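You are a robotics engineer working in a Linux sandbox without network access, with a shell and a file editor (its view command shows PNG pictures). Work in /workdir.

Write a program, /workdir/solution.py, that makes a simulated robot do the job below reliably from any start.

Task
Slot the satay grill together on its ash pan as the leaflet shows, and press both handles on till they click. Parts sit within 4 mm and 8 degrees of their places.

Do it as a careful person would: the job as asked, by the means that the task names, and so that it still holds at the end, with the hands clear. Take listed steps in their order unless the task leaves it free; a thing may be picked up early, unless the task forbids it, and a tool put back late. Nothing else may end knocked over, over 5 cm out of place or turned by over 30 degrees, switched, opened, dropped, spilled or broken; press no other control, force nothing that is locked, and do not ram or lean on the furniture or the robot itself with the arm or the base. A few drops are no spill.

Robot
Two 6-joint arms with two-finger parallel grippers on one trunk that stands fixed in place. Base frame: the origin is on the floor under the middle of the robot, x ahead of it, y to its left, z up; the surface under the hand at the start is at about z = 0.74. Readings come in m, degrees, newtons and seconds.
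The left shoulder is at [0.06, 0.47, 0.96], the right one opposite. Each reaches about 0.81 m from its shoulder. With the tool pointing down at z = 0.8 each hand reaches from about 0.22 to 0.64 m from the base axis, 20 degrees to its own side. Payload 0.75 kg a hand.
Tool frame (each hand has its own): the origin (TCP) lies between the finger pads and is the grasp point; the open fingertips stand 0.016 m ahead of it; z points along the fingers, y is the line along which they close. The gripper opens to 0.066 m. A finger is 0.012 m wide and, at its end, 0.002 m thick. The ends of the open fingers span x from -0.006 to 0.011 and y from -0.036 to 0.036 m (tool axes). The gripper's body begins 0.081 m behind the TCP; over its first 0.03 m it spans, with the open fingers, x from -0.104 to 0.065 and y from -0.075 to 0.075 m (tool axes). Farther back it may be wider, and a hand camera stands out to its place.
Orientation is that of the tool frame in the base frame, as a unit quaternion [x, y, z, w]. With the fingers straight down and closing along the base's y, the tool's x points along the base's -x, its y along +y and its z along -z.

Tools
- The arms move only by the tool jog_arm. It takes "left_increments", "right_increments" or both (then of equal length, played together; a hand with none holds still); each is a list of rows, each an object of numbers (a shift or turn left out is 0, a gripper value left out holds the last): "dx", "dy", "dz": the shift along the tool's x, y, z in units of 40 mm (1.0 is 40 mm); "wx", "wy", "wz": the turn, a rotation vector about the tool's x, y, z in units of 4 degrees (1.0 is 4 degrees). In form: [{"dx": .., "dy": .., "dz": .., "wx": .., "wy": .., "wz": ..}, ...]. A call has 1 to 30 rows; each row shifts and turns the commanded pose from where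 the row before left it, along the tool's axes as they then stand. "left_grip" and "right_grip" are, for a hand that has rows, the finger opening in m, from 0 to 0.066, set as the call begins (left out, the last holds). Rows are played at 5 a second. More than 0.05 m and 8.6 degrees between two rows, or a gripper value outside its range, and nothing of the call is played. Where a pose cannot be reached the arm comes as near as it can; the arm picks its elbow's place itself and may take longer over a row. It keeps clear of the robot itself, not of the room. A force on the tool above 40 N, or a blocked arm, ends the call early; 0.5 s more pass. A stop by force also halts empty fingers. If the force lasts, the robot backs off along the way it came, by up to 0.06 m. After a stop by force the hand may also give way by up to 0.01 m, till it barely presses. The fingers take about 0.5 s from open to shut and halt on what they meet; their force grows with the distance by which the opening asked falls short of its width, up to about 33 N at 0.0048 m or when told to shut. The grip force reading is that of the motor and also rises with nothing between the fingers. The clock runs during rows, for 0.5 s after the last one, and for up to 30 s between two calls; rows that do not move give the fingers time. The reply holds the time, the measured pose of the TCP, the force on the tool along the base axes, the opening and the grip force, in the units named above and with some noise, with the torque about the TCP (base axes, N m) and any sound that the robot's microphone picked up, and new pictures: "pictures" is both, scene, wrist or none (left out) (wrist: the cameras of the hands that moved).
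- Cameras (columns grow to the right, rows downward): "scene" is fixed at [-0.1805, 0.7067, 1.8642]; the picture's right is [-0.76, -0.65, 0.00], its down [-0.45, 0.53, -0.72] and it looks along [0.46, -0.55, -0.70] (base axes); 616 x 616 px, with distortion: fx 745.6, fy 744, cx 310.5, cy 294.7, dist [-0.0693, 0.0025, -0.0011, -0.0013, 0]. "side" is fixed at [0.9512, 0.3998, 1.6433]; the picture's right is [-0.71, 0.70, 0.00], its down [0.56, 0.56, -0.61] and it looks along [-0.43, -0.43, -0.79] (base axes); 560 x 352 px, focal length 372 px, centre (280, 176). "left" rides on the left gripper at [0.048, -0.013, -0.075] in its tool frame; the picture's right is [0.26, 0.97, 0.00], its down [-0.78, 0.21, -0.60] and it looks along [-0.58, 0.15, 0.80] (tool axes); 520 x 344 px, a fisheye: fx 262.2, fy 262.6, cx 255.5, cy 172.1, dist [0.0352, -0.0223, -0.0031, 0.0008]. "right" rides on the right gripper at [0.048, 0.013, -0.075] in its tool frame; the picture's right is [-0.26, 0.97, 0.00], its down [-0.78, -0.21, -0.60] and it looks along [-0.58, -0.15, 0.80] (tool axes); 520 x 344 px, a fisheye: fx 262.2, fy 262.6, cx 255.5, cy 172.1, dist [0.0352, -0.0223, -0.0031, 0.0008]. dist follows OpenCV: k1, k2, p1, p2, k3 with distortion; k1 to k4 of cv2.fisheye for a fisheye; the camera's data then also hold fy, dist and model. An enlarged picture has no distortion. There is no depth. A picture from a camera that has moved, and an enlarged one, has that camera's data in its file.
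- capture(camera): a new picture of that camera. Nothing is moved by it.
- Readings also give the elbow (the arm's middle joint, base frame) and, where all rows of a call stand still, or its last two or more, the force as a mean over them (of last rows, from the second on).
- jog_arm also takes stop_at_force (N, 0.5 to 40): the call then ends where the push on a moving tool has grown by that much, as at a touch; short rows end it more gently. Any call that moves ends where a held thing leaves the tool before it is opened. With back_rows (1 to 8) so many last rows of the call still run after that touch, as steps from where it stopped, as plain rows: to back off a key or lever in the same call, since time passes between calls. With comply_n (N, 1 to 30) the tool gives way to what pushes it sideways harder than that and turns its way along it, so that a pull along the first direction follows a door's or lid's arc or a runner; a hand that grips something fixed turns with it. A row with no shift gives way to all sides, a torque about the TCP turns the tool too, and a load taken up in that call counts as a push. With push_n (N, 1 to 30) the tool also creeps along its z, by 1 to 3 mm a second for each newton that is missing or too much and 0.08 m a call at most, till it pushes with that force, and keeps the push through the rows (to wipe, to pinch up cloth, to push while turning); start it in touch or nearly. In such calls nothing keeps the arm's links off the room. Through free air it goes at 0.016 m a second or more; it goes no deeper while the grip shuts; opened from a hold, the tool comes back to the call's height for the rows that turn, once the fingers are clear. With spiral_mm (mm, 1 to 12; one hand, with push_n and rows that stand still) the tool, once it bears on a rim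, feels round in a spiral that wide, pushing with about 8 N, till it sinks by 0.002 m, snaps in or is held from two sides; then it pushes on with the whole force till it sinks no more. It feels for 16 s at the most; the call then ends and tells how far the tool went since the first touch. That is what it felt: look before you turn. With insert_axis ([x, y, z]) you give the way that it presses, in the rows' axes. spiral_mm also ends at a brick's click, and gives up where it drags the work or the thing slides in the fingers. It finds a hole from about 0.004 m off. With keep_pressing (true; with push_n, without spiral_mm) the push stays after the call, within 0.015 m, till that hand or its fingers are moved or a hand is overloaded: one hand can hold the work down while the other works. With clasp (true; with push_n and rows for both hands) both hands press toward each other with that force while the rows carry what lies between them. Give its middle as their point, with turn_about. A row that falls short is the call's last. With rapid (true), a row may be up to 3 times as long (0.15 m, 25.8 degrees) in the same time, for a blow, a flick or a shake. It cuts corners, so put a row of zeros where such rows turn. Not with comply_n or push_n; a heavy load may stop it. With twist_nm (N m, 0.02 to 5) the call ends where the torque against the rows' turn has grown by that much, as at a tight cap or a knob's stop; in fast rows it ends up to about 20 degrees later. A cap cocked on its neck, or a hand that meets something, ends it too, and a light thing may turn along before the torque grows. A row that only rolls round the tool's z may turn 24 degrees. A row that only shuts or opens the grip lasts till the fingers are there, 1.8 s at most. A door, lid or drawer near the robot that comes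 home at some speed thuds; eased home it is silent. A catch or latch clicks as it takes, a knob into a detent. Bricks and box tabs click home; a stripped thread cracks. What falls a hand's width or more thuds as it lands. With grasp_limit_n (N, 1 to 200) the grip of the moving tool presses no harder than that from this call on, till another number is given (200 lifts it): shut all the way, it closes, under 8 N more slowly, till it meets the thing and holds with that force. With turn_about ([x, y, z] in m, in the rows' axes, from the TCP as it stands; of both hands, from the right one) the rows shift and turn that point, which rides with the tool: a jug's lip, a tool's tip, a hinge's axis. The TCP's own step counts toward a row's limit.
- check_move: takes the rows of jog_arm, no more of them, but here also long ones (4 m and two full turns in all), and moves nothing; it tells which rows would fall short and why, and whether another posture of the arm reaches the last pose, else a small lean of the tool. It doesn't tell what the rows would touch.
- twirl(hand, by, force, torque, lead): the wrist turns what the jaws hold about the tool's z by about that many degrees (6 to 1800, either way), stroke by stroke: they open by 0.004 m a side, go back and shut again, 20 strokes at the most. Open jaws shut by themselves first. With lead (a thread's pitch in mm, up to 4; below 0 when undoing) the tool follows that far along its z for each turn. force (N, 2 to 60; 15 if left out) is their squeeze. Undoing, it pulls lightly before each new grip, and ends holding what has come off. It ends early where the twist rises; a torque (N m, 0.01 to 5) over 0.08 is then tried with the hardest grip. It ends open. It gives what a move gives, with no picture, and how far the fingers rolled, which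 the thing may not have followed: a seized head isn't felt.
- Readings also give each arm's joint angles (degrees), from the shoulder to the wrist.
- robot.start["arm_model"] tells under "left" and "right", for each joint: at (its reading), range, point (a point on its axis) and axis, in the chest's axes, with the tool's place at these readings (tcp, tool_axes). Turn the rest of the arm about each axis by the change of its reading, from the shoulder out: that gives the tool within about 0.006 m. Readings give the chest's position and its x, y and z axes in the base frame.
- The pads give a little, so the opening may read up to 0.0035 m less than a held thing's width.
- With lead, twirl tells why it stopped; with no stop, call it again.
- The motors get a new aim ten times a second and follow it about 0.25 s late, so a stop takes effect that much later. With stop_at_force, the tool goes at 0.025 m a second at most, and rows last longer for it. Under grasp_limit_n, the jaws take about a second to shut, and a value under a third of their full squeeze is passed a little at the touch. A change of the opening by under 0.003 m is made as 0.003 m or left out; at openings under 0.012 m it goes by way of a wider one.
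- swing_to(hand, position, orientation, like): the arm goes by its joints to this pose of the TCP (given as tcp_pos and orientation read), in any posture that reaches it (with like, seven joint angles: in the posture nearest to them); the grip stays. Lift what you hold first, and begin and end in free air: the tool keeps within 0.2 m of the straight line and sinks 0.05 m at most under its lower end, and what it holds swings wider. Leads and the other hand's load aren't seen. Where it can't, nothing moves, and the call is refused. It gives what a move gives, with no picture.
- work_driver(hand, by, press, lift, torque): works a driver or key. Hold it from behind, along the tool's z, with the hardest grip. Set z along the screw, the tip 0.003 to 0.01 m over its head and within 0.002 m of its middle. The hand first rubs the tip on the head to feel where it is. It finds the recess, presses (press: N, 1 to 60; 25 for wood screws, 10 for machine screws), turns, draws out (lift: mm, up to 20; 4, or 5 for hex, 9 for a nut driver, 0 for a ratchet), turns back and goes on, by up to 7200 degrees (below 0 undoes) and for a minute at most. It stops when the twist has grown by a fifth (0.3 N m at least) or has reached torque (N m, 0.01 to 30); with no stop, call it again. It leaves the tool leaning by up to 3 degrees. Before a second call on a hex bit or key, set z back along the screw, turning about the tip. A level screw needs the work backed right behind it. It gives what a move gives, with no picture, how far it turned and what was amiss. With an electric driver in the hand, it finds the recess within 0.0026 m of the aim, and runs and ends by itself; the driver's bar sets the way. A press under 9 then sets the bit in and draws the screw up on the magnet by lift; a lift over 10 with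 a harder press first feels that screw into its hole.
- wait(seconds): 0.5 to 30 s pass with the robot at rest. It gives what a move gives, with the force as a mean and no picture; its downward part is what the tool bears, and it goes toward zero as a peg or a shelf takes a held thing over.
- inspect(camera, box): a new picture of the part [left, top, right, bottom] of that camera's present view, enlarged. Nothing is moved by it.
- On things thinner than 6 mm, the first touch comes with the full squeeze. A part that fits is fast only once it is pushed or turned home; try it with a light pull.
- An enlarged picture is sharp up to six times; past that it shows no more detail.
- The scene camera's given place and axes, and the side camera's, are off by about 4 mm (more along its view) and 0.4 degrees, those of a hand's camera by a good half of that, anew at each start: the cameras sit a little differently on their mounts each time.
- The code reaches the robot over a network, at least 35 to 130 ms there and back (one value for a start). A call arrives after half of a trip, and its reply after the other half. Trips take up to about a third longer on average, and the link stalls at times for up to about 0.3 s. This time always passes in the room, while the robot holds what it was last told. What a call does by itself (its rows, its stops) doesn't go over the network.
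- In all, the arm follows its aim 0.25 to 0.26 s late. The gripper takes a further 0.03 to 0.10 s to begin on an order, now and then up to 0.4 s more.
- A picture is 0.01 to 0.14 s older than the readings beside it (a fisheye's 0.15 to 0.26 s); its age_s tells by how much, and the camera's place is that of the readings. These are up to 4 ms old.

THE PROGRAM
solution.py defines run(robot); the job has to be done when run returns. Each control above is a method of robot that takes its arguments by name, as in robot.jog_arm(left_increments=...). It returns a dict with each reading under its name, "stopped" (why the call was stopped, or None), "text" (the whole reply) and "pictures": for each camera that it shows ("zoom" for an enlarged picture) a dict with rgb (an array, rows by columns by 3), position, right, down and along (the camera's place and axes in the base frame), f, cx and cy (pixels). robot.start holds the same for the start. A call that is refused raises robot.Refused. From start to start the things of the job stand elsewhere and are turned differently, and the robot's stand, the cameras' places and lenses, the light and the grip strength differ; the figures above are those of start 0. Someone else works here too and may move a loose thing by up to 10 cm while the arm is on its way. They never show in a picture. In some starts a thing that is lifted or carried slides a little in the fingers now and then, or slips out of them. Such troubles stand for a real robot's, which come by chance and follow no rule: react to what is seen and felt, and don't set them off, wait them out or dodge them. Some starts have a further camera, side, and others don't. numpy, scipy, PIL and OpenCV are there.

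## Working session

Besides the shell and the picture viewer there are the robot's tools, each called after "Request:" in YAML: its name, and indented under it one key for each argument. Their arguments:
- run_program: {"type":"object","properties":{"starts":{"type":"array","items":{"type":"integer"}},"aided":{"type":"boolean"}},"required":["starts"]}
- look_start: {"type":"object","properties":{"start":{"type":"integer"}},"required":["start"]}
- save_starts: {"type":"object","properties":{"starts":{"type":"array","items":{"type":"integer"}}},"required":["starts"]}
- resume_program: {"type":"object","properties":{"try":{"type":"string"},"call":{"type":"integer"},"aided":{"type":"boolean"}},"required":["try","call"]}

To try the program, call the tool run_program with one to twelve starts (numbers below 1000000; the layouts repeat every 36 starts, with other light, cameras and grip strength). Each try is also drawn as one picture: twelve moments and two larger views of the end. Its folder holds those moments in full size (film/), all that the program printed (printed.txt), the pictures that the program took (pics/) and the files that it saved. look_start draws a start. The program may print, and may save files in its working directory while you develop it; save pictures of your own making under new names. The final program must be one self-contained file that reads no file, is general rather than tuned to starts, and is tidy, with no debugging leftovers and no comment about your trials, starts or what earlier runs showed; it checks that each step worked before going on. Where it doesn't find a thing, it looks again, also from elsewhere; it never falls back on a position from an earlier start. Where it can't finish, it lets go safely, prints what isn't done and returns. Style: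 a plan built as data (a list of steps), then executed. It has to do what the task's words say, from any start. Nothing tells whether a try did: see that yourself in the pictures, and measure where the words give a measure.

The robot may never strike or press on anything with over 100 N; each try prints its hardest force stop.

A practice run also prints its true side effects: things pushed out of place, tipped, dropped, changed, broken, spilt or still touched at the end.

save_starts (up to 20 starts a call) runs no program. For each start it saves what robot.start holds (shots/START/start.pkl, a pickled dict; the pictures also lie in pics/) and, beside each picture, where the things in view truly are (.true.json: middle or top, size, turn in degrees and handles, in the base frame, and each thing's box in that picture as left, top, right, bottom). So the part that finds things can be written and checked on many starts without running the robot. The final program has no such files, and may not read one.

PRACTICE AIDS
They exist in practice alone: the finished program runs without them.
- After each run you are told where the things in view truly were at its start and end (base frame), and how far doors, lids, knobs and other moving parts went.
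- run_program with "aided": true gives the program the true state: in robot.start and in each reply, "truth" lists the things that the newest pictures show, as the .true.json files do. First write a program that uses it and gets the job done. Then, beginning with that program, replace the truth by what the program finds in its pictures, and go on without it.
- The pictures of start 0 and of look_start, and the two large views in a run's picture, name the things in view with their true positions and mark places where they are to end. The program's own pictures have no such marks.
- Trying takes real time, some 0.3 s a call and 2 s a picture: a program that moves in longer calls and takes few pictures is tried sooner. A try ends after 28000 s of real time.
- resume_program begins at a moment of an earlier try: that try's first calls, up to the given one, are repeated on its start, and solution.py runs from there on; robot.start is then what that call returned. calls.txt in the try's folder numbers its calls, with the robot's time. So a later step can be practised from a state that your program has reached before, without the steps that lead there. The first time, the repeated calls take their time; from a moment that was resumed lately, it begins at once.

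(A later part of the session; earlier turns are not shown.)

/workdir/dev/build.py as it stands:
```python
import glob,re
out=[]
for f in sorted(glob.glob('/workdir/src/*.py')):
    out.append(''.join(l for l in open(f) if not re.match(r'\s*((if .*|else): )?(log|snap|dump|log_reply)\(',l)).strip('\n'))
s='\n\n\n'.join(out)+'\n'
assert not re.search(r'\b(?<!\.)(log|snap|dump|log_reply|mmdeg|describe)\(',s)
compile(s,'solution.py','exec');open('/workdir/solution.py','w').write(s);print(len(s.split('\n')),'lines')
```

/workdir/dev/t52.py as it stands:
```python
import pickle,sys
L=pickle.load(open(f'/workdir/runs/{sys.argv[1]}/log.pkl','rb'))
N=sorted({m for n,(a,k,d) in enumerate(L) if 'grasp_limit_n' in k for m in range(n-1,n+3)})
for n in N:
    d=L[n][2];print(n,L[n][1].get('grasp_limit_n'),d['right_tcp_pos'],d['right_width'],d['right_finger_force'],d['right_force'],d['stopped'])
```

Request:
run_program:
  starts: [179,215,251,183,219,122,184,200,207,211]

```text
start 179: the program ran to its end; ended at 1239 s after 800 calls; force stops 1, the hardest at 40 N; side effects: none; picture: runs/044_start179/film.png
truly, at the start (base frame, m): end plate middle [0.49, 0.18, 0.802], turned -90.0 degrees; end plate middle [0.49, 0.32, 0.802], turned -90.0 degrees; dividing plate middle [0.49, 0.25, 0.781], turned -90.0 degrees; side plate middle [0.672, 0.265, 0.784], turned -90.0 degrees; side plate middle [0.612, 0.265, 0.784], turned -90.0 degrees; charcoal grate middle [0.632, -0.231, 0.773], turned 0.0 degrees; charcoal grate middle [0.65, -0.446, 0.773], turned 92.0 degrees; grill bar middle [0.468, -0.185, 0.754], turned 85.0 degrees; grill bar middle [0.738, -0.388, 0.744], turned -101.0 degrees; grill bar middle [0.494, -0.269, 0.754], turned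 -90.0 degrees; grill bar middle [0.406, -0.281, 0.754], turned -6.0 degrees; grill bar middle [0.494, -0.345, 0.754], turned -90.0 degrees; wooden handle middle [0.492, -0.412, 0.762], turned 12.0 degrees; wooden handle middle [0.429, -0.429, 0.762], turned -134.0 degrees; grill kitting board middle [0.56, -0.025, 0.753], turned -90.0 degrees; ash pan middle [0.575, -0.025, 0.76], turned -90.0 degrees
truly, at the end (base frame, m): end plate middle [0.532, 0.074, 0.808], turned -86.0 degrees; end plate middle [0.548, -0.124, 0.808], turned -86.0 degrees; dividing plate middle [0.54, -0.025, 0.787], turned 94.0 degrees; side plate middle [0.493, -0.028, 0.806], turned -85.0 degrees; side plate middle [0.586, -0.021, 0.806], turned -85.0 degrees; charcoal grate middle [0.543, -0.074, 0.779], turned -86.0 degrees; charcoal grate middle [0.536, 0.025, 0.779], turned 95.0 degrees; grill bar middle [0.536, 0.011, 0.839], turned 94.0 degrees; grill bar middle [0.546, -0.096, 0.839], turned 96.0 degrees; grill bar middle [0.534, 0.047, 0.839], turned -85.0 degrees; grill bar middle [0.544, -0.061, 0.839], turned 94.0 degrees; grill bar middle [0.539, -0.025, 0.839], turned 94.0 degrees; wooden handle middle [0.532, 0.073, 0.856], turned 93.0 degrees; wooden handle middle [0.548, -0.124, 0.856], turned 94.0 degrees

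start 215: the program ran to its end; ended at 1231 s after 816 calls; force stops 0; side effects: none; picture: runs/044_start215/film.png
truly, at the start (base frame, m): end plate middle [0.49, 0.18, 0.802], turned -90.0 degrees; end plate middle [0.49, 0.32, 0.802], turned -90.0 degrees; dividing plate middle [0.49, 0.25, 0.781], turned -90.0 degrees; side plate middle [0.672, 0.265, 0.784], turned -90.0 degrees; side plate middle [0.612, 0.265, 0.784], turned -90.0 degrees; charcoal grate middle [0.632, -0.231, 0.773], turned 0.0 degrees; charcoal grate middle [0.65, -0.446, 0.773], turned 92.0 degrees; grill bar middle [0.468, -0.185, 0.754], turned 85.0 degrees; grill bar middle [0.738, -0.388, 0.744], turned -101.0 degrees; grill bar middle [0.494, -0.269, 0.754], turned -90.0 degrees; grill bar middle [0.406, -0.281, 0.754], turned -6.0 degrees; grill bar middle [0.494, -0.345, 0.754], turned -90.0 degrees; wooden handle middle [0.492, -0.412, 0.762], turned 12.0 degrees; wooden handle middle [0.429, -0.429, 0.762], turned -134.0 degrees; grill kitting board middle [0.56, -0.025, 0.753], turned -90.0 degrees; ash pan middle [0.575, -0.025, 0.76], turned -90.0 degrees
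truly, at the end (base frame, m): end plate middle [0.531, 0.075, 0.808], turned -85.0 degrees; end plate middle [0.546, -0.125, 0.808], turned 94.0 degrees; dividing plate middle [0.539, -0.025, 0.787], turned 94.0 degrees; side plate middle [0.492, -0.029, 0.806], turned -86.0 degrees; side plate middle [0.586, -0.022, 0.806], turned -86.0 degrees; charcoal grate middle [0.543, -0.077, 0.779], turned -86.0 degrees; charcoal grate middle [0.533, 0.026, 0.779], turned 95.0 degrees; grill bar middle [0.534, 0.047, 0.839], turned -86.0 degrees; grill bar middle [0.545, -0.097, 0.839], turned 98.0 degrees; grill bar middle [0.539, -0.025, 0.839], turned 94.0 degrees; grill bar middle [0.541, -0.062, 0.839], turned 94.0 degrees; grill bar middle [0.536, 0.011, 0.839], turned -86.0 degrees; wooden handle middle [0.531, 0.075, 0.856], turned -85.0 degrees; wooden handle middle [0.546, -0.126, 0.856], turned 94.0 degrees

start 251: the program ran to its end; ended at 1210 s after 760 calls; force stops 0; side effects: none; picture: runs/044_start251/film.png
truly, at the start (base frame, m): end plate middle [0.49, 0.18, 0.802], turned -90.0 degrees; end plate middle [0.49, 0.32, 0.802], turned -90.0 degrees; dividing plate middle [0.49, 0.25, 0.781], turned -90.0 degrees; side plate middle [0.672, 0.265, 0.784], turned -90.0 degrees; side plate middle [0.612, 0.265, 0.784], turned -90.0 degrees; charcoal grate middle [0.632, -0.231, 0.773], turned 0.0 degrees; charcoal grate middle [0.65, -0.446, 0.773], turned 93.0 degrees; grill bar middle [0.468, -0.185, 0.754], turned 85.0 degrees; grill bar middle [0.738, -0.387, 0.744], turned -101.0 degrees; grill bar middle [0.494, -0.269, 0.754], turned -90.0 degrees; grill bar middle [0.406, -0.281, 0.754], turned -6.0 degrees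; grill bar middle [0.494, -0.345, 0.754], turned -90.0 degrees; wooden handle middle [0.492, -0.412, 0.762], turned 12.0 degrees; wooden handle middle [0.429, -0.429, 0.762], turned -134.0 degrees; grill kitting board middle [0.56, -0.025, 0.753], turned -90.0 degrees; ash pan middle [0.575, -0.025, 0.76], turned -90.0 degrees
truly, at the end (base frame, m): end plate middle [0.529, 0.074, 0.808], turned -85.0 degrees; end plate middle [0.546, -0.125, 0.808], turned -85.0 degrees; dividing plate middle [0.537, -0.026, 0.787], turned 95.0 degrees; side plate middle [0.49, -0.03, 0.806], turned -85.0 degrees; side plate middle [0.584, -0.022, 0.806], turned -85.0 degrees; charcoal grate middle [0.542, -0.075, 0.779], turned -85.0 degrees; charcoal grate middle [0.534, 0.025, 0.779], turned 95.0 degrees; grill bar middle [0.532, 0.046, 0.839], turned -85.0 degrees; grill bar middle [0.542, -0.098, 0.839], turned -65.0 degrees; grill bar middle [0.534, 0.01, 0.839], turned -85.0 degrees; grill bar middle [0.536, -0.026, 0.839], turned 94.0 degrees; grill bar middle [0.539, -0.062, 0.839], turned 95.0 degrees; wooden handle middle [0.546, -0.125, 0.856], turned -86.0 degrees; wooden handle middle [0.529, 0.074, 0.856], turned 95.0 degrees

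start 183: the program ran to its end; ended at 1145 s after 747 calls; force stops 0; side effects: none; picture: runs/044_start183/film.png
truly, at the start (base frame, m): end plate middle [0.49, 0.18, 0.802], turned -90.0 degrees; end plate middle [0.49, 0.32, 0.802], turned -90.0 degrees; dividing plate middle [0.49, 0.25, 0.781], turned -90.0 degrees; side plate middle [0.672, 0.265, 0.784], turned -90.0 degrees; side plate middle [0.612, 0.265, 0.784], turned -90.0 degrees; charcoal grate middle [0.614, -0.24, 0.773], turned -114.0 degrees; charcoal grate middle [0.686, -0.397, 0.773], turned -73.0 degrees; grill bar middle [0.456, -0.19, 0.754], turned 36.0 degrees; grill bar middle [0.719, -0.201, 0.754], turned -3.0 degrees; grill bar middle [0.476, -0.28, 0.754], turned -88.0 degrees; grill bar middle [0.447, -0.305, 0.754], turned 89.0 degrees; grill bar middle [0.494, -0.345, 0.754], turned -90.0 degrees; wooden handle middle [0.56, -0.423, 0.762], turned 110.0 degrees; wooden handle middle [0.458, -0.469, 0.759], turned -30.0 degrees; grill kitting board middle [0.56, -0.025, 0.753], turned -90.0 degrees; ash pan middle [0.575, -0.025, 0.76], turned -90.0 degrees
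truly, at the end (base frame, m): end plate middle [0.529, 0.073, 0.808], turned -85.0 degrees; end plate middle [0.545, -0.126, 0.808], turned -85.0 degrees; dividing plate middle [0.537, -0.026, 0.787], turned 95.0 degrees; side plate middle [0.49, -0.03, 0.806], turned -85.0 degrees; side plate middle [0.584, -0.023, 0.806], turned -85.0 degrees; charcoal grate middle [0.542, -0.076, 0.779], turned -85.0 degrees; charcoal grate middle [0.532, 0.024, 0.779], turned -86.0 degrees; grill bar middle [0.533, 0.01, 0.839], turned 95.0 degrees; grill bar middle [0.544, -0.098, 0.839], turned -85.0 degrees; grill bar middle [0.531, 0.045, 0.839], turned -85.0 degrees; grill bar middle [0.54, -0.062, 0.839], turned -85.0 degrees; grill bar middle [0.538, -0.026, 0.839], turned 95.0 degrees; wooden handle middle [0.545, -0.126, 0.856], turned 94.0 degrees; wooden handle middle [0.529, 0.072, 0.856], turned 95.0 degrees

start 219: the program ran to its end; ended at 1198 s after 773 calls; force stops 0; side effects: none; picture: runs/044_start219/film.png
truly, at the start (base frame, m): end plate middle [0.49, 0.18, 0.802], turned -90.0 degrees; end plate middle [0.49, 0.32, 0.802], turned -90.0 degrees; dividing plate middle [0.49, 0.25, 0.781], turned -90.0 degrees; side plate middle [0.672, 0.265, 0.784], turned -90.0 degrees; side plate middle [0.612, 0.265, 0.784], turned -90.0 degrees; charcoal grate middle [0.614, -0.24, 0.773], turned -114.0 degrees; charcoal grate middle [0.686, -0.397, 0.773], turned -73.0 degrees; grill bar middle [0.456, -0.19, 0.754], turned 36.0 degrees; grill bar middle [0.719, -0.201, 0.754], turned -3.0 degrees; grill bar middle [0.476, -0.28, 0.754], turned -88.0 degrees; grill bar middle [0.447, -0.305, 0.754], turned 89.0 degrees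; grill bar middle [0.494, -0.345, 0.754], turned -90.0 degrees; wooden handle middle [0.56, -0.423, 0.762], turned 110.0 degrees; wooden handle middle [0.458, -0.469, 0.759], turned -30.0 degrees; grill kitting board middle [0.56, -0.025, 0.753], turned -90.0 degrees; ash pan middle [0.575, -0.025, 0.76], turned -90.0 degrees
truly, at the end (base frame, m): end plate middle [0.535, 0.073, 0.808], turned -86.0 degrees; end plate middle [0.551, -0.127, 0.808], turned -86.0 degrees; dividing plate middle [0.543, -0.027, 0.787], turned 94.0 degrees; side plate middle [0.496, -0.031, 0.806], turned -86.0 degrees; side plate middle [0.59, -0.024, 0.806], turned -86.0 degrees; charcoal grate middle [0.546, -0.077, 0.779], turned -86.0 degrees; charcoal grate middle [0.539, 0.024, 0.779], turned -86.0 degrees; grill bar middle [0.54, 0.009, 0.839], turned 94.0 degrees; grill bar middle [0.549, -0.099, 0.839], turned -86.0 degrees; grill bar middle [0.538, 0.044, 0.839], turned -86.0 degrees; grill bar middle [0.545, -0.063, 0.839], turned -86.0 degrees; grill bar middle [0.543, -0.028, 0.839], turned 94.0 degrees; wooden handle middle [0.551, -0.127, 0.856], turned 93.0 degrees; wooden handle middle [0.535, 0.073, 0.856], turned 94.0 degrees

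start 122: the program ran to its end; ended at 1106 s after 717 calls; force stops 0; side effects: none; picture: runs/044_start122/film.png
truly, at the start (base frame, m): end plate middle [0.44, 0.18, 0.802], turned -90.0 degrees; end plate middle [0.44, 0.32, 0.802], turned -90.0 degrees; dividing plate middle [0.44, 0.25, 0.781], turned -90.0 degrees; side plate middle [0.622, 0.265, 0.784], turned -90.0 degrees; side plate middle [0.562, 0.265, 0.784], turned -90.0 degrees; charcoal grate middle [0.598, -0.24, 0.773], turned -90.0 degrees; charcoal grate middle [0.598, -0.37, 0.773], turned -90.0 degrees; grill bar middle [0.444, -0.193, 0.754], turned -90.0 degrees; grill bar middle [0.341, -0.336, 0.751], turned 15.0 degrees; grill bar middle [0.595, -0.166, 0.754], turned 92.0 degrees; grill bar middle [0.426, -0.238, 0.754], turned 88.0 degrees; grill bar middle [0.534, -0.276, 0.754], turned -2.0 degrees; wooden handle middle [0.511, -0.393, 0.762], turned 25.0 degrees; wooden handle middle [0.666, -0.427, 0.762], turned 0.0 degrees; grill kitting board middle [0.51, -0.025, 0.753], turned -90.0 degrees; ash pan middle [0.525, -0.025, 0.76], turned -90.0 degrees
truly, at the end (base frame, m): end plate middle [0.525, 0.075, 0.808], turned 90.0 degrees; end plate middle [0.525, -0.124, 0.808], turned -90.0 degrees; dividing plate middle [0.525, -0.025, 0.787], turned -90.0 degrees; side plate middle [0.479, -0.025, 0.806], turned -90.0 degrees; side plate middle [0.573, -0.025, 0.806], turned -90.0 degrees; charcoal grate middle [0.526, 0.025, 0.779], turned -90.0 degrees; charcoal grate middle [0.524, -0.074, 0.779], turned -90.0 degrees; grill bar middle [0.526, 0.047, 0.839], turned 90.0 degrees; grill bar middle [0.526, -0.061, 0.839], turned -90.0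 degrees; grill bar middle [0.526, -0.097, 0.839], turned 90.0 degrees; grill bar middle [0.525, -0.025, 0.839], turned -90.0 degrees; grill bar middle [0.525, 0.011, 0.839], turned -90.0 degrees; wooden handle middle [0.525, -0.124, 0.856], turned 91.0 degrees; wooden handle middle [0.525, 0.074, 0.856], turned -89.0 degrees

start 184: the program ran to its end; ended at 1114 s after 720 calls; force stops 0; side effects: none; picture: runs/044_start184/film.png
truly, at the start (base frame, m): end plate middle [0.49, 0.18, 0.802], turned -90.0 degrees; end plate middle [0.49, 0.32, 0.802], turned -90.0 degrees; dividing plate middle [0.49, 0.25, 0.781], turned -90.0 degrees; side plate middle [0.672, 0.265, 0.784], turned -90.0 degrees; side plate middle [0.612, 0.265, 0.784], turned -90.0 degrees; charcoal grate middle [0.679, -0.257, 0.773], turned -172.0 degrees; charcoal grate middle [0.648, -0.37, 0.773], turned -90.0 degrees; grill bar middle [0.627, -0.466, 0.751], turned -72.0 degrees; grill bar middle [0.436, -0.184, 0.754], turned 26.0 degrees; grill bar middle [0.494, -0.269, 0.754], turned -90.0 degrees; grill bar middle [0.494, -0.307, 0.754], turned -90.0 degrees; grill bar middle [0.458, -0.347, 0.754], turned 104.0 degrees; wooden handle middle [0.517, -0.437, 0.762], turned -26.0 degrees; wooden handle middle [0.443, -0.468, 0.759], turned 179.0 degrees; grill kitting board middle [0.56, -0.025, 0.753], turned -90.0 degrees; ash pan middle [0.575, -0.025, 0.76], turned -90.0 degrees
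truly, at the end (base frame, m): end plate middle [0.53, 0.073, 0.808], turned -85.0 degrees; end plate middle [0.546, -0.126, 0.808], turned -85.0 degrees; dividing plate middle [0.538, -0.027, 0.787], turned 95.0 degrees; side plate middle [0.491, -0.03, 0.806], turned -85.0 degrees; side plate middle [0.585, -0.023, 0.806], turned -85.0 degrees; charcoal grate middle [0.541, -0.077, 0.779], turned -86.0 degrees; charcoal grate middle [0.534, 0.024, 0.779], turned -86.0 degrees; grill bar middle [0.543, -0.098, 0.839], turned -85.0 degrees; grill bar middle [0.54, -0.062, 0.839], turned 95.0 degrees; grill bar middle [0.538, -0.027, 0.839], turned 95.0 degrees; grill bar middle [0.532, 0.045, 0.839], turned -85.0 degrees; grill bar middle [0.535, 0.01, 0.839], turned -85.0 degrees; wooden handle middle [0.546, -0.126, 0.856], turned -86.0 degrees; wooden handle middle [0.53, 0.073, 0.856], turned -85.0 degrees

start 200: the program ran to its end; ended at 1130 s after 709 calls; force stops 0; side effects: none; picture: runs/044_start200/film.png
truly, at the start (base frame, m): end plate middle [0.44, 0.18, 0.802], turned -90.0 degrees; end plate middle [0.44, 0.32, 0.802], turned -90.0 degrees; dividing plate middle [0.44, 0.25, 0.781], turned -90.0 degrees; side plate middle [0.622, 0.265, 0.784], turned -90.0 degrees; side plate middle [0.562, 0.265, 0.784], turned -90.0 degrees; charcoal grate middle [0.621, -0.24, 0.773], turned 99.0 degrees; charcoal grate middle [0.653, -0.37, 0.773], turned 9.0 degrees; grill bar middle [0.349, -0.163, 0.754], turned -42.0 degrees; grill bar middle [0.498, -0.214, 0.754], turned 52.0 degrees; grill bar middle [0.446, -0.463, 0.753], turned 1.0 degrees; grill bar middle [0.444, -0.307, 0.754], turned -90.0 degrees; grill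 bar middle [0.371, -0.376, 0.754], turned -128.0 degrees; wooden handle middle [0.335, -0.467, 0.758], turned 156.0 degrees; wooden handle middle [0.63, -0.486, 0.751], turned -57.0 degrees; grill kitting board middle [0.51, -0.025, 0.753], turned -90.0 degrees; ash pan middle [0.525, -0.025, 0.76], turned -90.0 degrees
truly, at the end (base frame, m): end plate middle [0.525, 0.075, 0.808], turned 90.0 degrees; end plate middle [0.524, -0.125, 0.808], turned -90.0 degrees; dividing plate middle [0.525, -0.025, 0.787], turned 90.0 degrees; side plate middle [0.477, -0.025, 0.806], turned -90.0 degrees; side plate middle [0.572, -0.025, 0.806], turned -90.0 degrees; charcoal grate middle [0.525, 0.025, 0.779], turned 89.0 degrees; charcoal grate middle [0.523, -0.076, 0.779], turned 90.0 degrees; grill bar middle [0.523, -0.061, 0.839], turned 90.0 degrees; grill bar middle [0.525, -0.096, 0.839], turned -90.0 degrees; grill bar middle [0.525, 0.047, 0.839], turned -90.0 degrees; grill bar middle [0.524, -0.025, 0.839], turned 90.0 degrees; grill bar middle [0.524, 0.011, 0.839], turned -90.0 degrees; wooden handle middle [0.524, -0.125, 0.856], turned -90.0 degrees; wooden handle middle [0.525, 0.075, 0.856], turned 91.0 degrees

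start 207: the program ran to its end; ended at 1223 s after 768 calls; force stops 0; side effects: none; picture: runs/044_start207/film.png
truly, at the start (base frame, m): end plate middle [0.49, 0.18, 0.802], turned -90.0 degrees; end plate middle [0.49, 0.32, 0.802], turned -90.0 degrees; dividing plate middle [0.49, 0.25, 0.781], turned -90.0 degrees; side plate middle [0.672, 0.265, 0.784], turned -90.0 degrees; side plate middle [0.612, 0.265, 0.784], turned -90.0 degrees; charcoal grate middle [0.648, -0.24, 0.773], turned -90.0 degrees; charcoal grate middle [0.529, -0.232, 0.773], turned -14.0 degrees; grill bar middle [0.716, -0.307, 0.754], turned -177.0 degrees; grill bar middle [0.421, -0.147, 0.754], turned -97.0 degrees; grill bar middle [0.405, -0.292, 0.754], turned 8.0 degrees; grill bar middle [0.494, -0.307, 0.754], turned -90.0 degrees; grill bar middle [0.604, -0.344, 0.754], turned -96.0 degrees; wooden handle middle [0.598, -0.464, 0.76], turned -149.0 degrees; wooden handle middle [0.469, -0.377, 0.762], turned 112.0 degrees; grill kitting board middle [0.56, -0.025, 0.753], turned -90.0 degrees; ash pan middle [0.575, -0.025, 0.76], turned -90.0 degrees
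truly, at the end (base frame, m): end plate middle [0.532, 0.074, 0.808], turned -86.0 degrees; end plate middle [0.548, -0.126, 0.808], turned 94.0 degrees; dividing plate middle [0.539, -0.026, 0.787], turned 94.0 degrees; side plate middle [0.492, -0.03, 0.806], turned -86.0 degrees; side plate middle [0.586, -0.023, 0.806], turned -86.0 degrees; charcoal grate middle [0.537, 0.024, 0.779], turned -86.0 degrees; charcoal grate middle [0.542, -0.076, 0.779], turned -86.0 degrees; grill bar middle [0.546, -0.098, 0.839], turned 94.0 degrees; grill bar middle [0.539, -0.026, 0.839], turned -86.0 degrees; grill bar middle [0.535, 0.045, 0.839], turned -86.0 degrees; grill bar middle [0.536, 0.01, 0.839], turned -85.0 degrees; grill bar middle [0.543, -0.062, 0.839], turned -86.0 degrees; wooden handle middle [0.532, 0.074, 0.856], turned -86.0 degrees; wooden handle middle [0.548, -0.126, 0.856], turned -87.0 degrees

start 211: the program ran to its end; ended at 1034 s after 680 calls; force stops 0; side effects: none; picture: runs/044_start211/film.png
truly, at the start (base frame, m): end plate middle [0.44, 0.18, 0.802], turned -90.0 degrees; end plate middle [0.44, 0.32, 0.802], turned -90.0 degrees; dividing plate middle [0.44, 0.25, 0.781], turned -90.0 degrees; side plate middle [0.622, 0.265, 0.784], turned -90.0 degrees; side plate middle [0.562, 0.265, 0.784], turned -90.0 degrees; charcoal grate middle [0.598, -0.24, 0.773], turned -90.0 degrees; charcoal grate middle [0.598, -0.37, 0.773], turned -90.0 degrees; grill bar middle [0.444, -0.193, 0.754], turned -90.0 degrees; grill bar middle [0.444, -0.231, 0.754], turned -90.0 degrees; grill bar middle [0.466, -0.261, 0.754], turned -90.0 degrees; grill bar middle [0.444, -0.307, 0.754], turned -90.0 degrees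; grill bar middle [0.561, -0.467, 0.75], turned 106.0 degrees; wooden handle middle [0.497, -0.354, 0.762], turned -94.0 degrees; wooden handle middle [0.362, -0.425, 0.762], turned -94.0 degrees; grill kitting board middle [0.51, -0.025, 0.753], turned -90.0 degrees; ash pan middle [0.525, -0.025, 0.76], turned -90.0 degrees
truly, at the end (base frame, m): end plate middle [0.524, -0.125, 0.808], turned 90.0 degrees; end plate middle [0.525, 0.075, 0.808], turned 90.0 degrees; dividing plate middle [0.525, -0.025, 0.787], turned -90.0 degrees; side plate middle [0.478, -0.025, 0.806], turned -90.0 degrees; side plate middle [0.572, -0.025, 0.806], turned -90.0 degrees; charcoal grate middle [0.526, 0.024, 0.779], turned -90.0 degrees; charcoal grate middle [0.525, -0.076, 0.779], turned -90.0 degrees; grill bar middle [0.524, 0.01, 0.839], turned -90.0 degrees; grill bar middle [0.524, -0.062, 0.839], turned -90.0 degrees; grill bar middle [0.525, 0.046, 0.839], turned -90.0 degrees; grill bar middle [0.525, -0.025, 0.839], turned 90.0 degrees; grill bar middle [0.526, -0.098, 0.839], turned 90.0 degrees; wooden handle middle [0.525, 0.075, 0.856], turned -89.0 degrees; wooden handle middle [0.524, -0.125, 0.856], turned 90.0 degrees
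```

```bash
cd /workdir && python3 dev/build.py; for r in runs/044_*; do echo "== $r"; grep -av '^$' $r/printed.txt | cut -c1-150 | grep -a "by_raking\|TROUBLE\|passed its\|^The grill\|^Not in\|FAILED"; done
```

```text
2467 lines
== runs/044_start122
[580 1474s] way by_raking 2.0 r#0 c0.4 lean24 at(-0,36) w0/28 s546 n2 | r#6 c0.8 lean20 at(-5,24) w22/50 s562 n7
The grill is together and both handles have clicked.
== runs/044_start179
[276 695s] REPLY ['stopped in row 6 (right hand): the force on the tool passed its limit at 40 N (the readings are from after the stop); the commanded
The grill is together and both handles have clicked.
== runs/044_start183
[547 1428s] way by_raking 6.3 r#0 c3.5 lean48 at(42,18) w0/28 s554 n1 | r#58 c1.4 lean24 at(55,19) w8/36 s563 n3
The grill is together and both handles have clicked.
== runs/044_start184
The grill is together and both handles have clicked.
== runs/044_start200
The grill is together and both handles have clicked.
== runs/044_start207
[574 1554s] way by_raking 4.9 r#0 c2.2 lean40 at(42,19) w0/28 s548 n1 | r#58 c1.3 lean24 at(55,19) w8/36 s560 n3
The grill is together and both handles have clicked.
== runs/044_start211
The grill is together and both handles have clicked.
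== runs/044_start215
The grill is together and both handles have clicked.
== runs/044_start219
[347 1021s] TROUBLE the grate has slid in the fingers
[575 1564s] way by_raking 7.0 r#0 c3.7 lean48 at(42,18) w0/28 s557 n2 | r#58 c1.6 lean32 at(57,19) w8/36 s549 n3
The grill is together and both handles have clicked.
== runs/044_start251
[422 1200s] TROUBLE the bar slipped out of the right hand
The grill is together and both handles have clicked.
```

```bash
cd /workdir; cmp solution.py dev/solution_044.py && echo built; grep -av '^$' runs/044_start179/printed.txt | awk -F'[][ ]' '$2>=255 && $2<=295' | cut -c1-170; ls runs/044_start251/*audit*; for s in 179 215 251; do python3 dev/t52.py 044_start$s | cut -c1-80; grep -a -A14 "STEP outer right" runs/044_start$s/printed.txt >/dev/null; grep -a "see bar" runs/044_start$s/printed.txt | tail -2 | head -1 | cut -c1-80; done; cp $(ls runs/044_start251/*audit* | tail -1) v/audit.jpg
```

```text
built
[255 604s] aim left (2.8823630246918293, 49) 23 [-0.2  0.   0.2]
[256 608s] travel left 11 err [ 0.04 -0.44  0.29 -0.36  0.14  0.59]
[261 613s]   see side plate 200 0.92 [ 0.88  0.46 -0.13  0.39 -0.1  -0.02] [(90, 0.8), (231, 0.87), (325, 0.89), (121, 0.89)] trim [-0.67 -0.45 -0.39] [-0.23 -0.7  -0.18]
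[262 619s]   line [ 0.28  1.54 -0.21 -0.12  0.    0.18]
[263 622s]   line [-0.72  0.46 -1.81  0.14  0.13  0.22]
[264 627s]   down 53 [  1.47 -10.15  56.06  -0.15  -0.39  -0.47] [0.5, -0.7, 2.6]
[265 642s]   down 53 [-0.84 -4.35 45.08  0.88  0.33 -0.08] [10.6, 6.0, -1.0]
[266 645s]   down 40 [ 0.42 -5.12 44.73  0.69 -0.34 -0.27] [-20.5, -12.5, 3.2]
[267 661s]   down 40 [ 2.86 -5.96 44.5   0.17 -0.32 -0.17] [-20.1, -10.8, 3.2]
[268 678s]   down 40 [  1.56 -10.09  44.05  -0.29  -0.82  -0.64] [-2.6, -2.1, 3.8]
[274 688s]   see side plate 195 0.92 [-0.14 -0.12  0.15 -0.13  0.13 -0.05] [(89, 0.78), (225, 0.86), (319, 0.9), (120, 0.91)] trim [ 0.07 -0.51 -0.03] [-0.98  0.43  0.03]
[275 693s]   line [ 0.03  0.49 -4.14  0.36  0.26  0.07]
[276 695s] REPLY ['stopped in row 6 (right hand): the force on the tool passed its limit at 40 N (the readings are from after the stop); the commanded pose is now the mea
[276 695s]   line [-0.01  0.13  1.63  0.34  0.37  0.46]
[277 699s]   down 53 [-0.72 -5.82 47.18  0.84  0.43  0.13] [4.4, 2.0, 0.7]
[278 702s]   down 40 [-1.69 -4.8  34.79  0.84  0.64 -0.27] [4.4, 2.4, 1.6]
[279 707s]   down 28 [-1.82 -4.06 24.86  0.44  0.22 -0.25] [-3.3, -4.0, 3.7]
[280 710s]   down 24 [-0.92 -4.22 23.78  0.44 -0.52 -0.56] [7.2, 2.0, 6.7]
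[288 721s]   see side plate 178 0.86 [ 1.49 -0.07 -0.24  0.08 -0.05  0.11] [(118, 0.75), (175, 0.82), (356, 0.87), (112, 0.85)] trim [-0.17 -0.7  -0.2 ] [-0.96  0.23 -0.0
[288 721s] PLACED far side plate 1.5 mm 0.1 deg [47.09  1.47 21.76]
[288 721s] STEP near side plate t 381.9
[288 721s] way directly 4.3 l#2 c1.6 lean30 at(36,55) w3/31 s553 n17 | l#0 c2.7 lean30 at(36,55) w3/31 s563 n28
[290 727s] travel left 30 err [-0.15 -0.5   0.89 -0.09 -0.61 -0.46]
[294 730s]   see side plate 118 0.96 [-0.28 -0.52 -0.2  -0.08 -0.04 -0.04] [(100, 0.91), (220, 0.9), (99, 0.84)] trim [0.19 0.01 0.03]
[295 732s] glide left miss 4.22 mm 0.32 deg
runs/044_start251/o0758_audit.jpg
632 None [0.7282, -0.4071, 0.7615] 0.0178 1.9 [2.3, 0.1, 8.8] None
633 200 [0.7288, -0.4074, 0.76] 0.0123 2.1 [-28.8, -2.1, 13.1] None
634 3 [0.7305, -0.4072, 0.7596] 0.0098 3.8 [-7.0, -1.1, 10.5] None
635 200 [0.7309, -0.4071, 0.76] 0.0083 31.0 [-6.4, -0.4, 11.3] None
636 None [0.7315, -0.4069, 0.7621] 0.0074 28.0 [16.8, 0.8, -0.5] None
637 None [0.7336, -0.4071, 0.7844] 0.007 27.5 [10.0, 0.3, -7.8] None
[646 1544s]   see bar 43 0.8 [-0.47  0.52 -3.57  1.39  0.47  0.39] [(4, 0.71), (
656 None [0.7289, -0.4074, 0.7618] 0.017 0.1 [-12.5, -1.1, 4.9] None
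657 200 [0.7289, -0.4077, 0.76] 0.0122 0.6 [-25.8, -2.5, 11.9] None
658 3 [0.7291, -0.4077, 0.7591] 0.0072 17.9 [-22.5, -2.2, 10.3] None
659 200 [0.7294, -0.4077, 0.7591] 0.0072 17.9 [2.3, -0.5, 7.4] None
660 None [0.73, -0.4075, 0.7598] 0.0072 18.1 [-8.6, 0.1, -0.7] None
661 None [0.7299, -0.4085, 0.7841] 0.0072 17.7 [10.7, 0.3, -7.2] None
[668 1674s]   see bar 53 0.81 [-0.72  0.24 -0.86 -0.14 -0.11  0.32] [(0, 0.0), (
598 None [0.7301, -0.406, 0.7629] 0.0166 0.0 [3.2, 0.6, 4.2] None
599 200 [0.7297, -0.4063, 0.7603] 0.0126 0.1 [-10.6, -1.5, 12.0] None
600 3 [0.7297, -0.4061, 0.7591] 0.0073 16.3 [-6.6, -1.2, 9.9] None
601 200 [0.7299, -0.406, 0.759] 0.0073 15.7 [-5.0, -0.2, 9.8] None
602 None [0.7292, -0.4061, 0.7598] 0.0073 15.4 [-14.9, -0.8, 0.2] None
603 None [0.7317, -0.4064, 0.7943] 0.0073 15.8 [14.5, 0.6, -7.7] None
[612 1651s]   see bar 35 0.83 [ 0.41 -0.08 -0.82  0.07 -0.23 -0.06] [(8, 0.21), 
```

View /workdir/v/audit.jpg

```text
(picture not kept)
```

```bash
cd /workdir && sed -n 1,40p solution.py; grep -n "open(\|pickle\|log(\|snap(\|dump(\|truth\|/workdir\|TODO\|imwrite\|savez" solution.py; echo ---; grep -n "print(" solution.py; echo ---; grep -n -i "#.*\(start [0-9]\|trial\|earlier run\|layout\)" solution.py; grep -n "def pick" -A32 solution.py; grep -n "def rake" -A18 solution.py
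```

```text
"""Slots the satay grill together on its ash pan and presses the handles on.

The program keeps a small solid model of the work place. It fits that model's edges to the
pictures, which tells where the parts and the hands truly are, and steers by the result.
Lengths are in metres and angles in degrees, except that shapes are drawn in millimetres
and that small turns (rotation vectors) are in radians.
"""
import copy
import functools
import heapq
import itertools
import re
from collections import Counter, namedtuple

import cv2
import numpy as np
from scipy.linalg import block_diag
from scipy.optimize import linprog
from scipy.spatial.distance import cdist
from scipy.spatial.transform import Rotation
from scipy.stats import qmc

cv2.setNumThreads(1)
MM, DEG = 1e-3, np.pi / 180
X, Y, Z = np.eye(3)
HANDS = ("left", "right")


class Trouble(Exception):
    """A step did not work out."""


# ------------------------------------------------------------------------------ poses

def turn(axis, degrees):
    return cv2.Rodrigues(np.asarray(axis, float) * (degrees * DEG))[0]


def pose(place=(0, 0, 0), axes=None):
    T = np.eye(4)
321:    return np.log(np.asarray(rgb, "f") + 6) @ np.array([[1 / 3, 1, -0.5], [1 / 3, 0, 1], [1 / 3, -1, -0.5]], "f")
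562:    return -3.5 * np.log1p(((miss - share[..., None] * span) ** 2).sum(-1) / 4) - np.log(stray).sum(-1)
---
2407:                print(f"Trying the {step.name} again: {trouble}.")
2464:            print("Trouble:", trouble)
2466:    print("Not in place: " + ", ".join(undone) if undone else "The grill is together and both handles have clicked.")
---
2139:    def pick(self, step, hold):
2140-        arm, part, out = hold.arm, hold.part, way_out(hold.where @ hold.grip)
2141-        final = self.close_in(hold, out, [], level_doubt(part.pose, 2, 2, 0.4, 0.6))
2142-        if final is None:
2143-            return self.lose(part)
2144-        engaged = self.engaged(step, part)
2145-        if not engaged:
2146-            self.origin = part.pose
2147-        if part.kind == "bar" and out[2] < np.cos(18 * DEG):
2148-            # A hand that is rolled this far gets round the bar only with its lower finger on the ground.
2149-            # The bar tips up between the pads under a light squeeze; a hard one would lever the hand off it.
2150-            for opening, squeeze in ((hold.width + 4.2 * MM, 200), (hold.width / 2, 3), (0, 200)):
2151-                arm.push(final.where @ final.grip, -Z, [5] * 7, grip=opening, grasp_limit_n=squeeze)
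2152-        if not self.pinch(final):
2153-            self.back_away(arm, out)
2154-            if part.kind in HOOKS and not engaged:
2155-                self.lose(part)
2156-            raise Trouble(f"the {arm.name} hand does not get hold of the {part.kind}")
2157-        self.take_over(final)
2158-        rolled = part.kind == "handle" and (arm.opening > HANDLE_GAUGE) != (hold.width > HANDLE_GAUGE)
2159-        if not engaged and not self.back_away(arm, Z):
2160-            arm.follow(arm.line(final.where @ hold.grip, 0.005), free=False)
2161-            self.release(arm, hold.opening)
2162-            part.pose = self.origin
2163-            raise Trouble(f"the {part.kind} does not come loose")
2164-        if rolled and not engaged:
2165-            self.start_afresh(step)
2166-            raise Trouble("the handle's slot is not on the side where it seemed to be")
2167-
2168-    def hand_over(self, hold):
2169-        cell, part, taker = self.cell, hold.part, hold.arm
2170-        giver = cell.other(taker)
2171-        cell.travel(giver, giver.joints_for(hold.where @ inverse(part.local)))
2249:    def rake(self, hook, end):
2250-        """Move a part that no grip reaches to where one does, with the shut fingertips hooked on its side."""
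2251-        arm, part, tip = hook.arm, hook.part, apply(hook.grip, FINGERTIP)
2252-        motion = inverse(hook.where) @ end.where @ inverse(part.pose) @ hook.where
2253-        moved = apply(motion, (tip[0], part.shape.high[1] + 2 * MM, 0))
2254-        hook = self.approach(hook, level_doubt(part.pose, 2, 2, 0.4, 0.6))
2255-        start, direction = hook.where @ hook.grip, -hook.where[:3, 1]
2256-        path = arm.line(shifted(start, (tip - moved)[1] * direction), 0.005, start)
2257-        reached = itertools.takewhile(lambda q: arm.strain(arm.modelled(q, arm.errors)) < np.inf, path)
2258-        clear = itertools.takewhile(lambda q: self.cell.room(arm, q, ignore=[part]) > 0, reached)
2259-        arm.follow([path[0], *clear], free=False)
2260-        arm.follow(arm.line(shifted(arm.hand.pose, 0.04 * Z - 0.008 * direction), 0.01), free=False)
2261-        before, part.pose = part.pose, end.where
2262-        self.lose(part)
2263-        if any(misplacement(other, before)[0] < 3 * MM for other in self.stock.loose(part.kind)):
2264-            raise Trouble(f"the {part.kind} has not come along with the fingertips")
2265-
2266-    def draw_board(self, distance):
2267-        """Pinch an empty rack and draw the board's left end this much nearer, bearing a part of its weight."""
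```

```bash
cd /workdir && cmp solution.py dev/solution_044.py && echo "built file in place"
```

```text
built file in place
```

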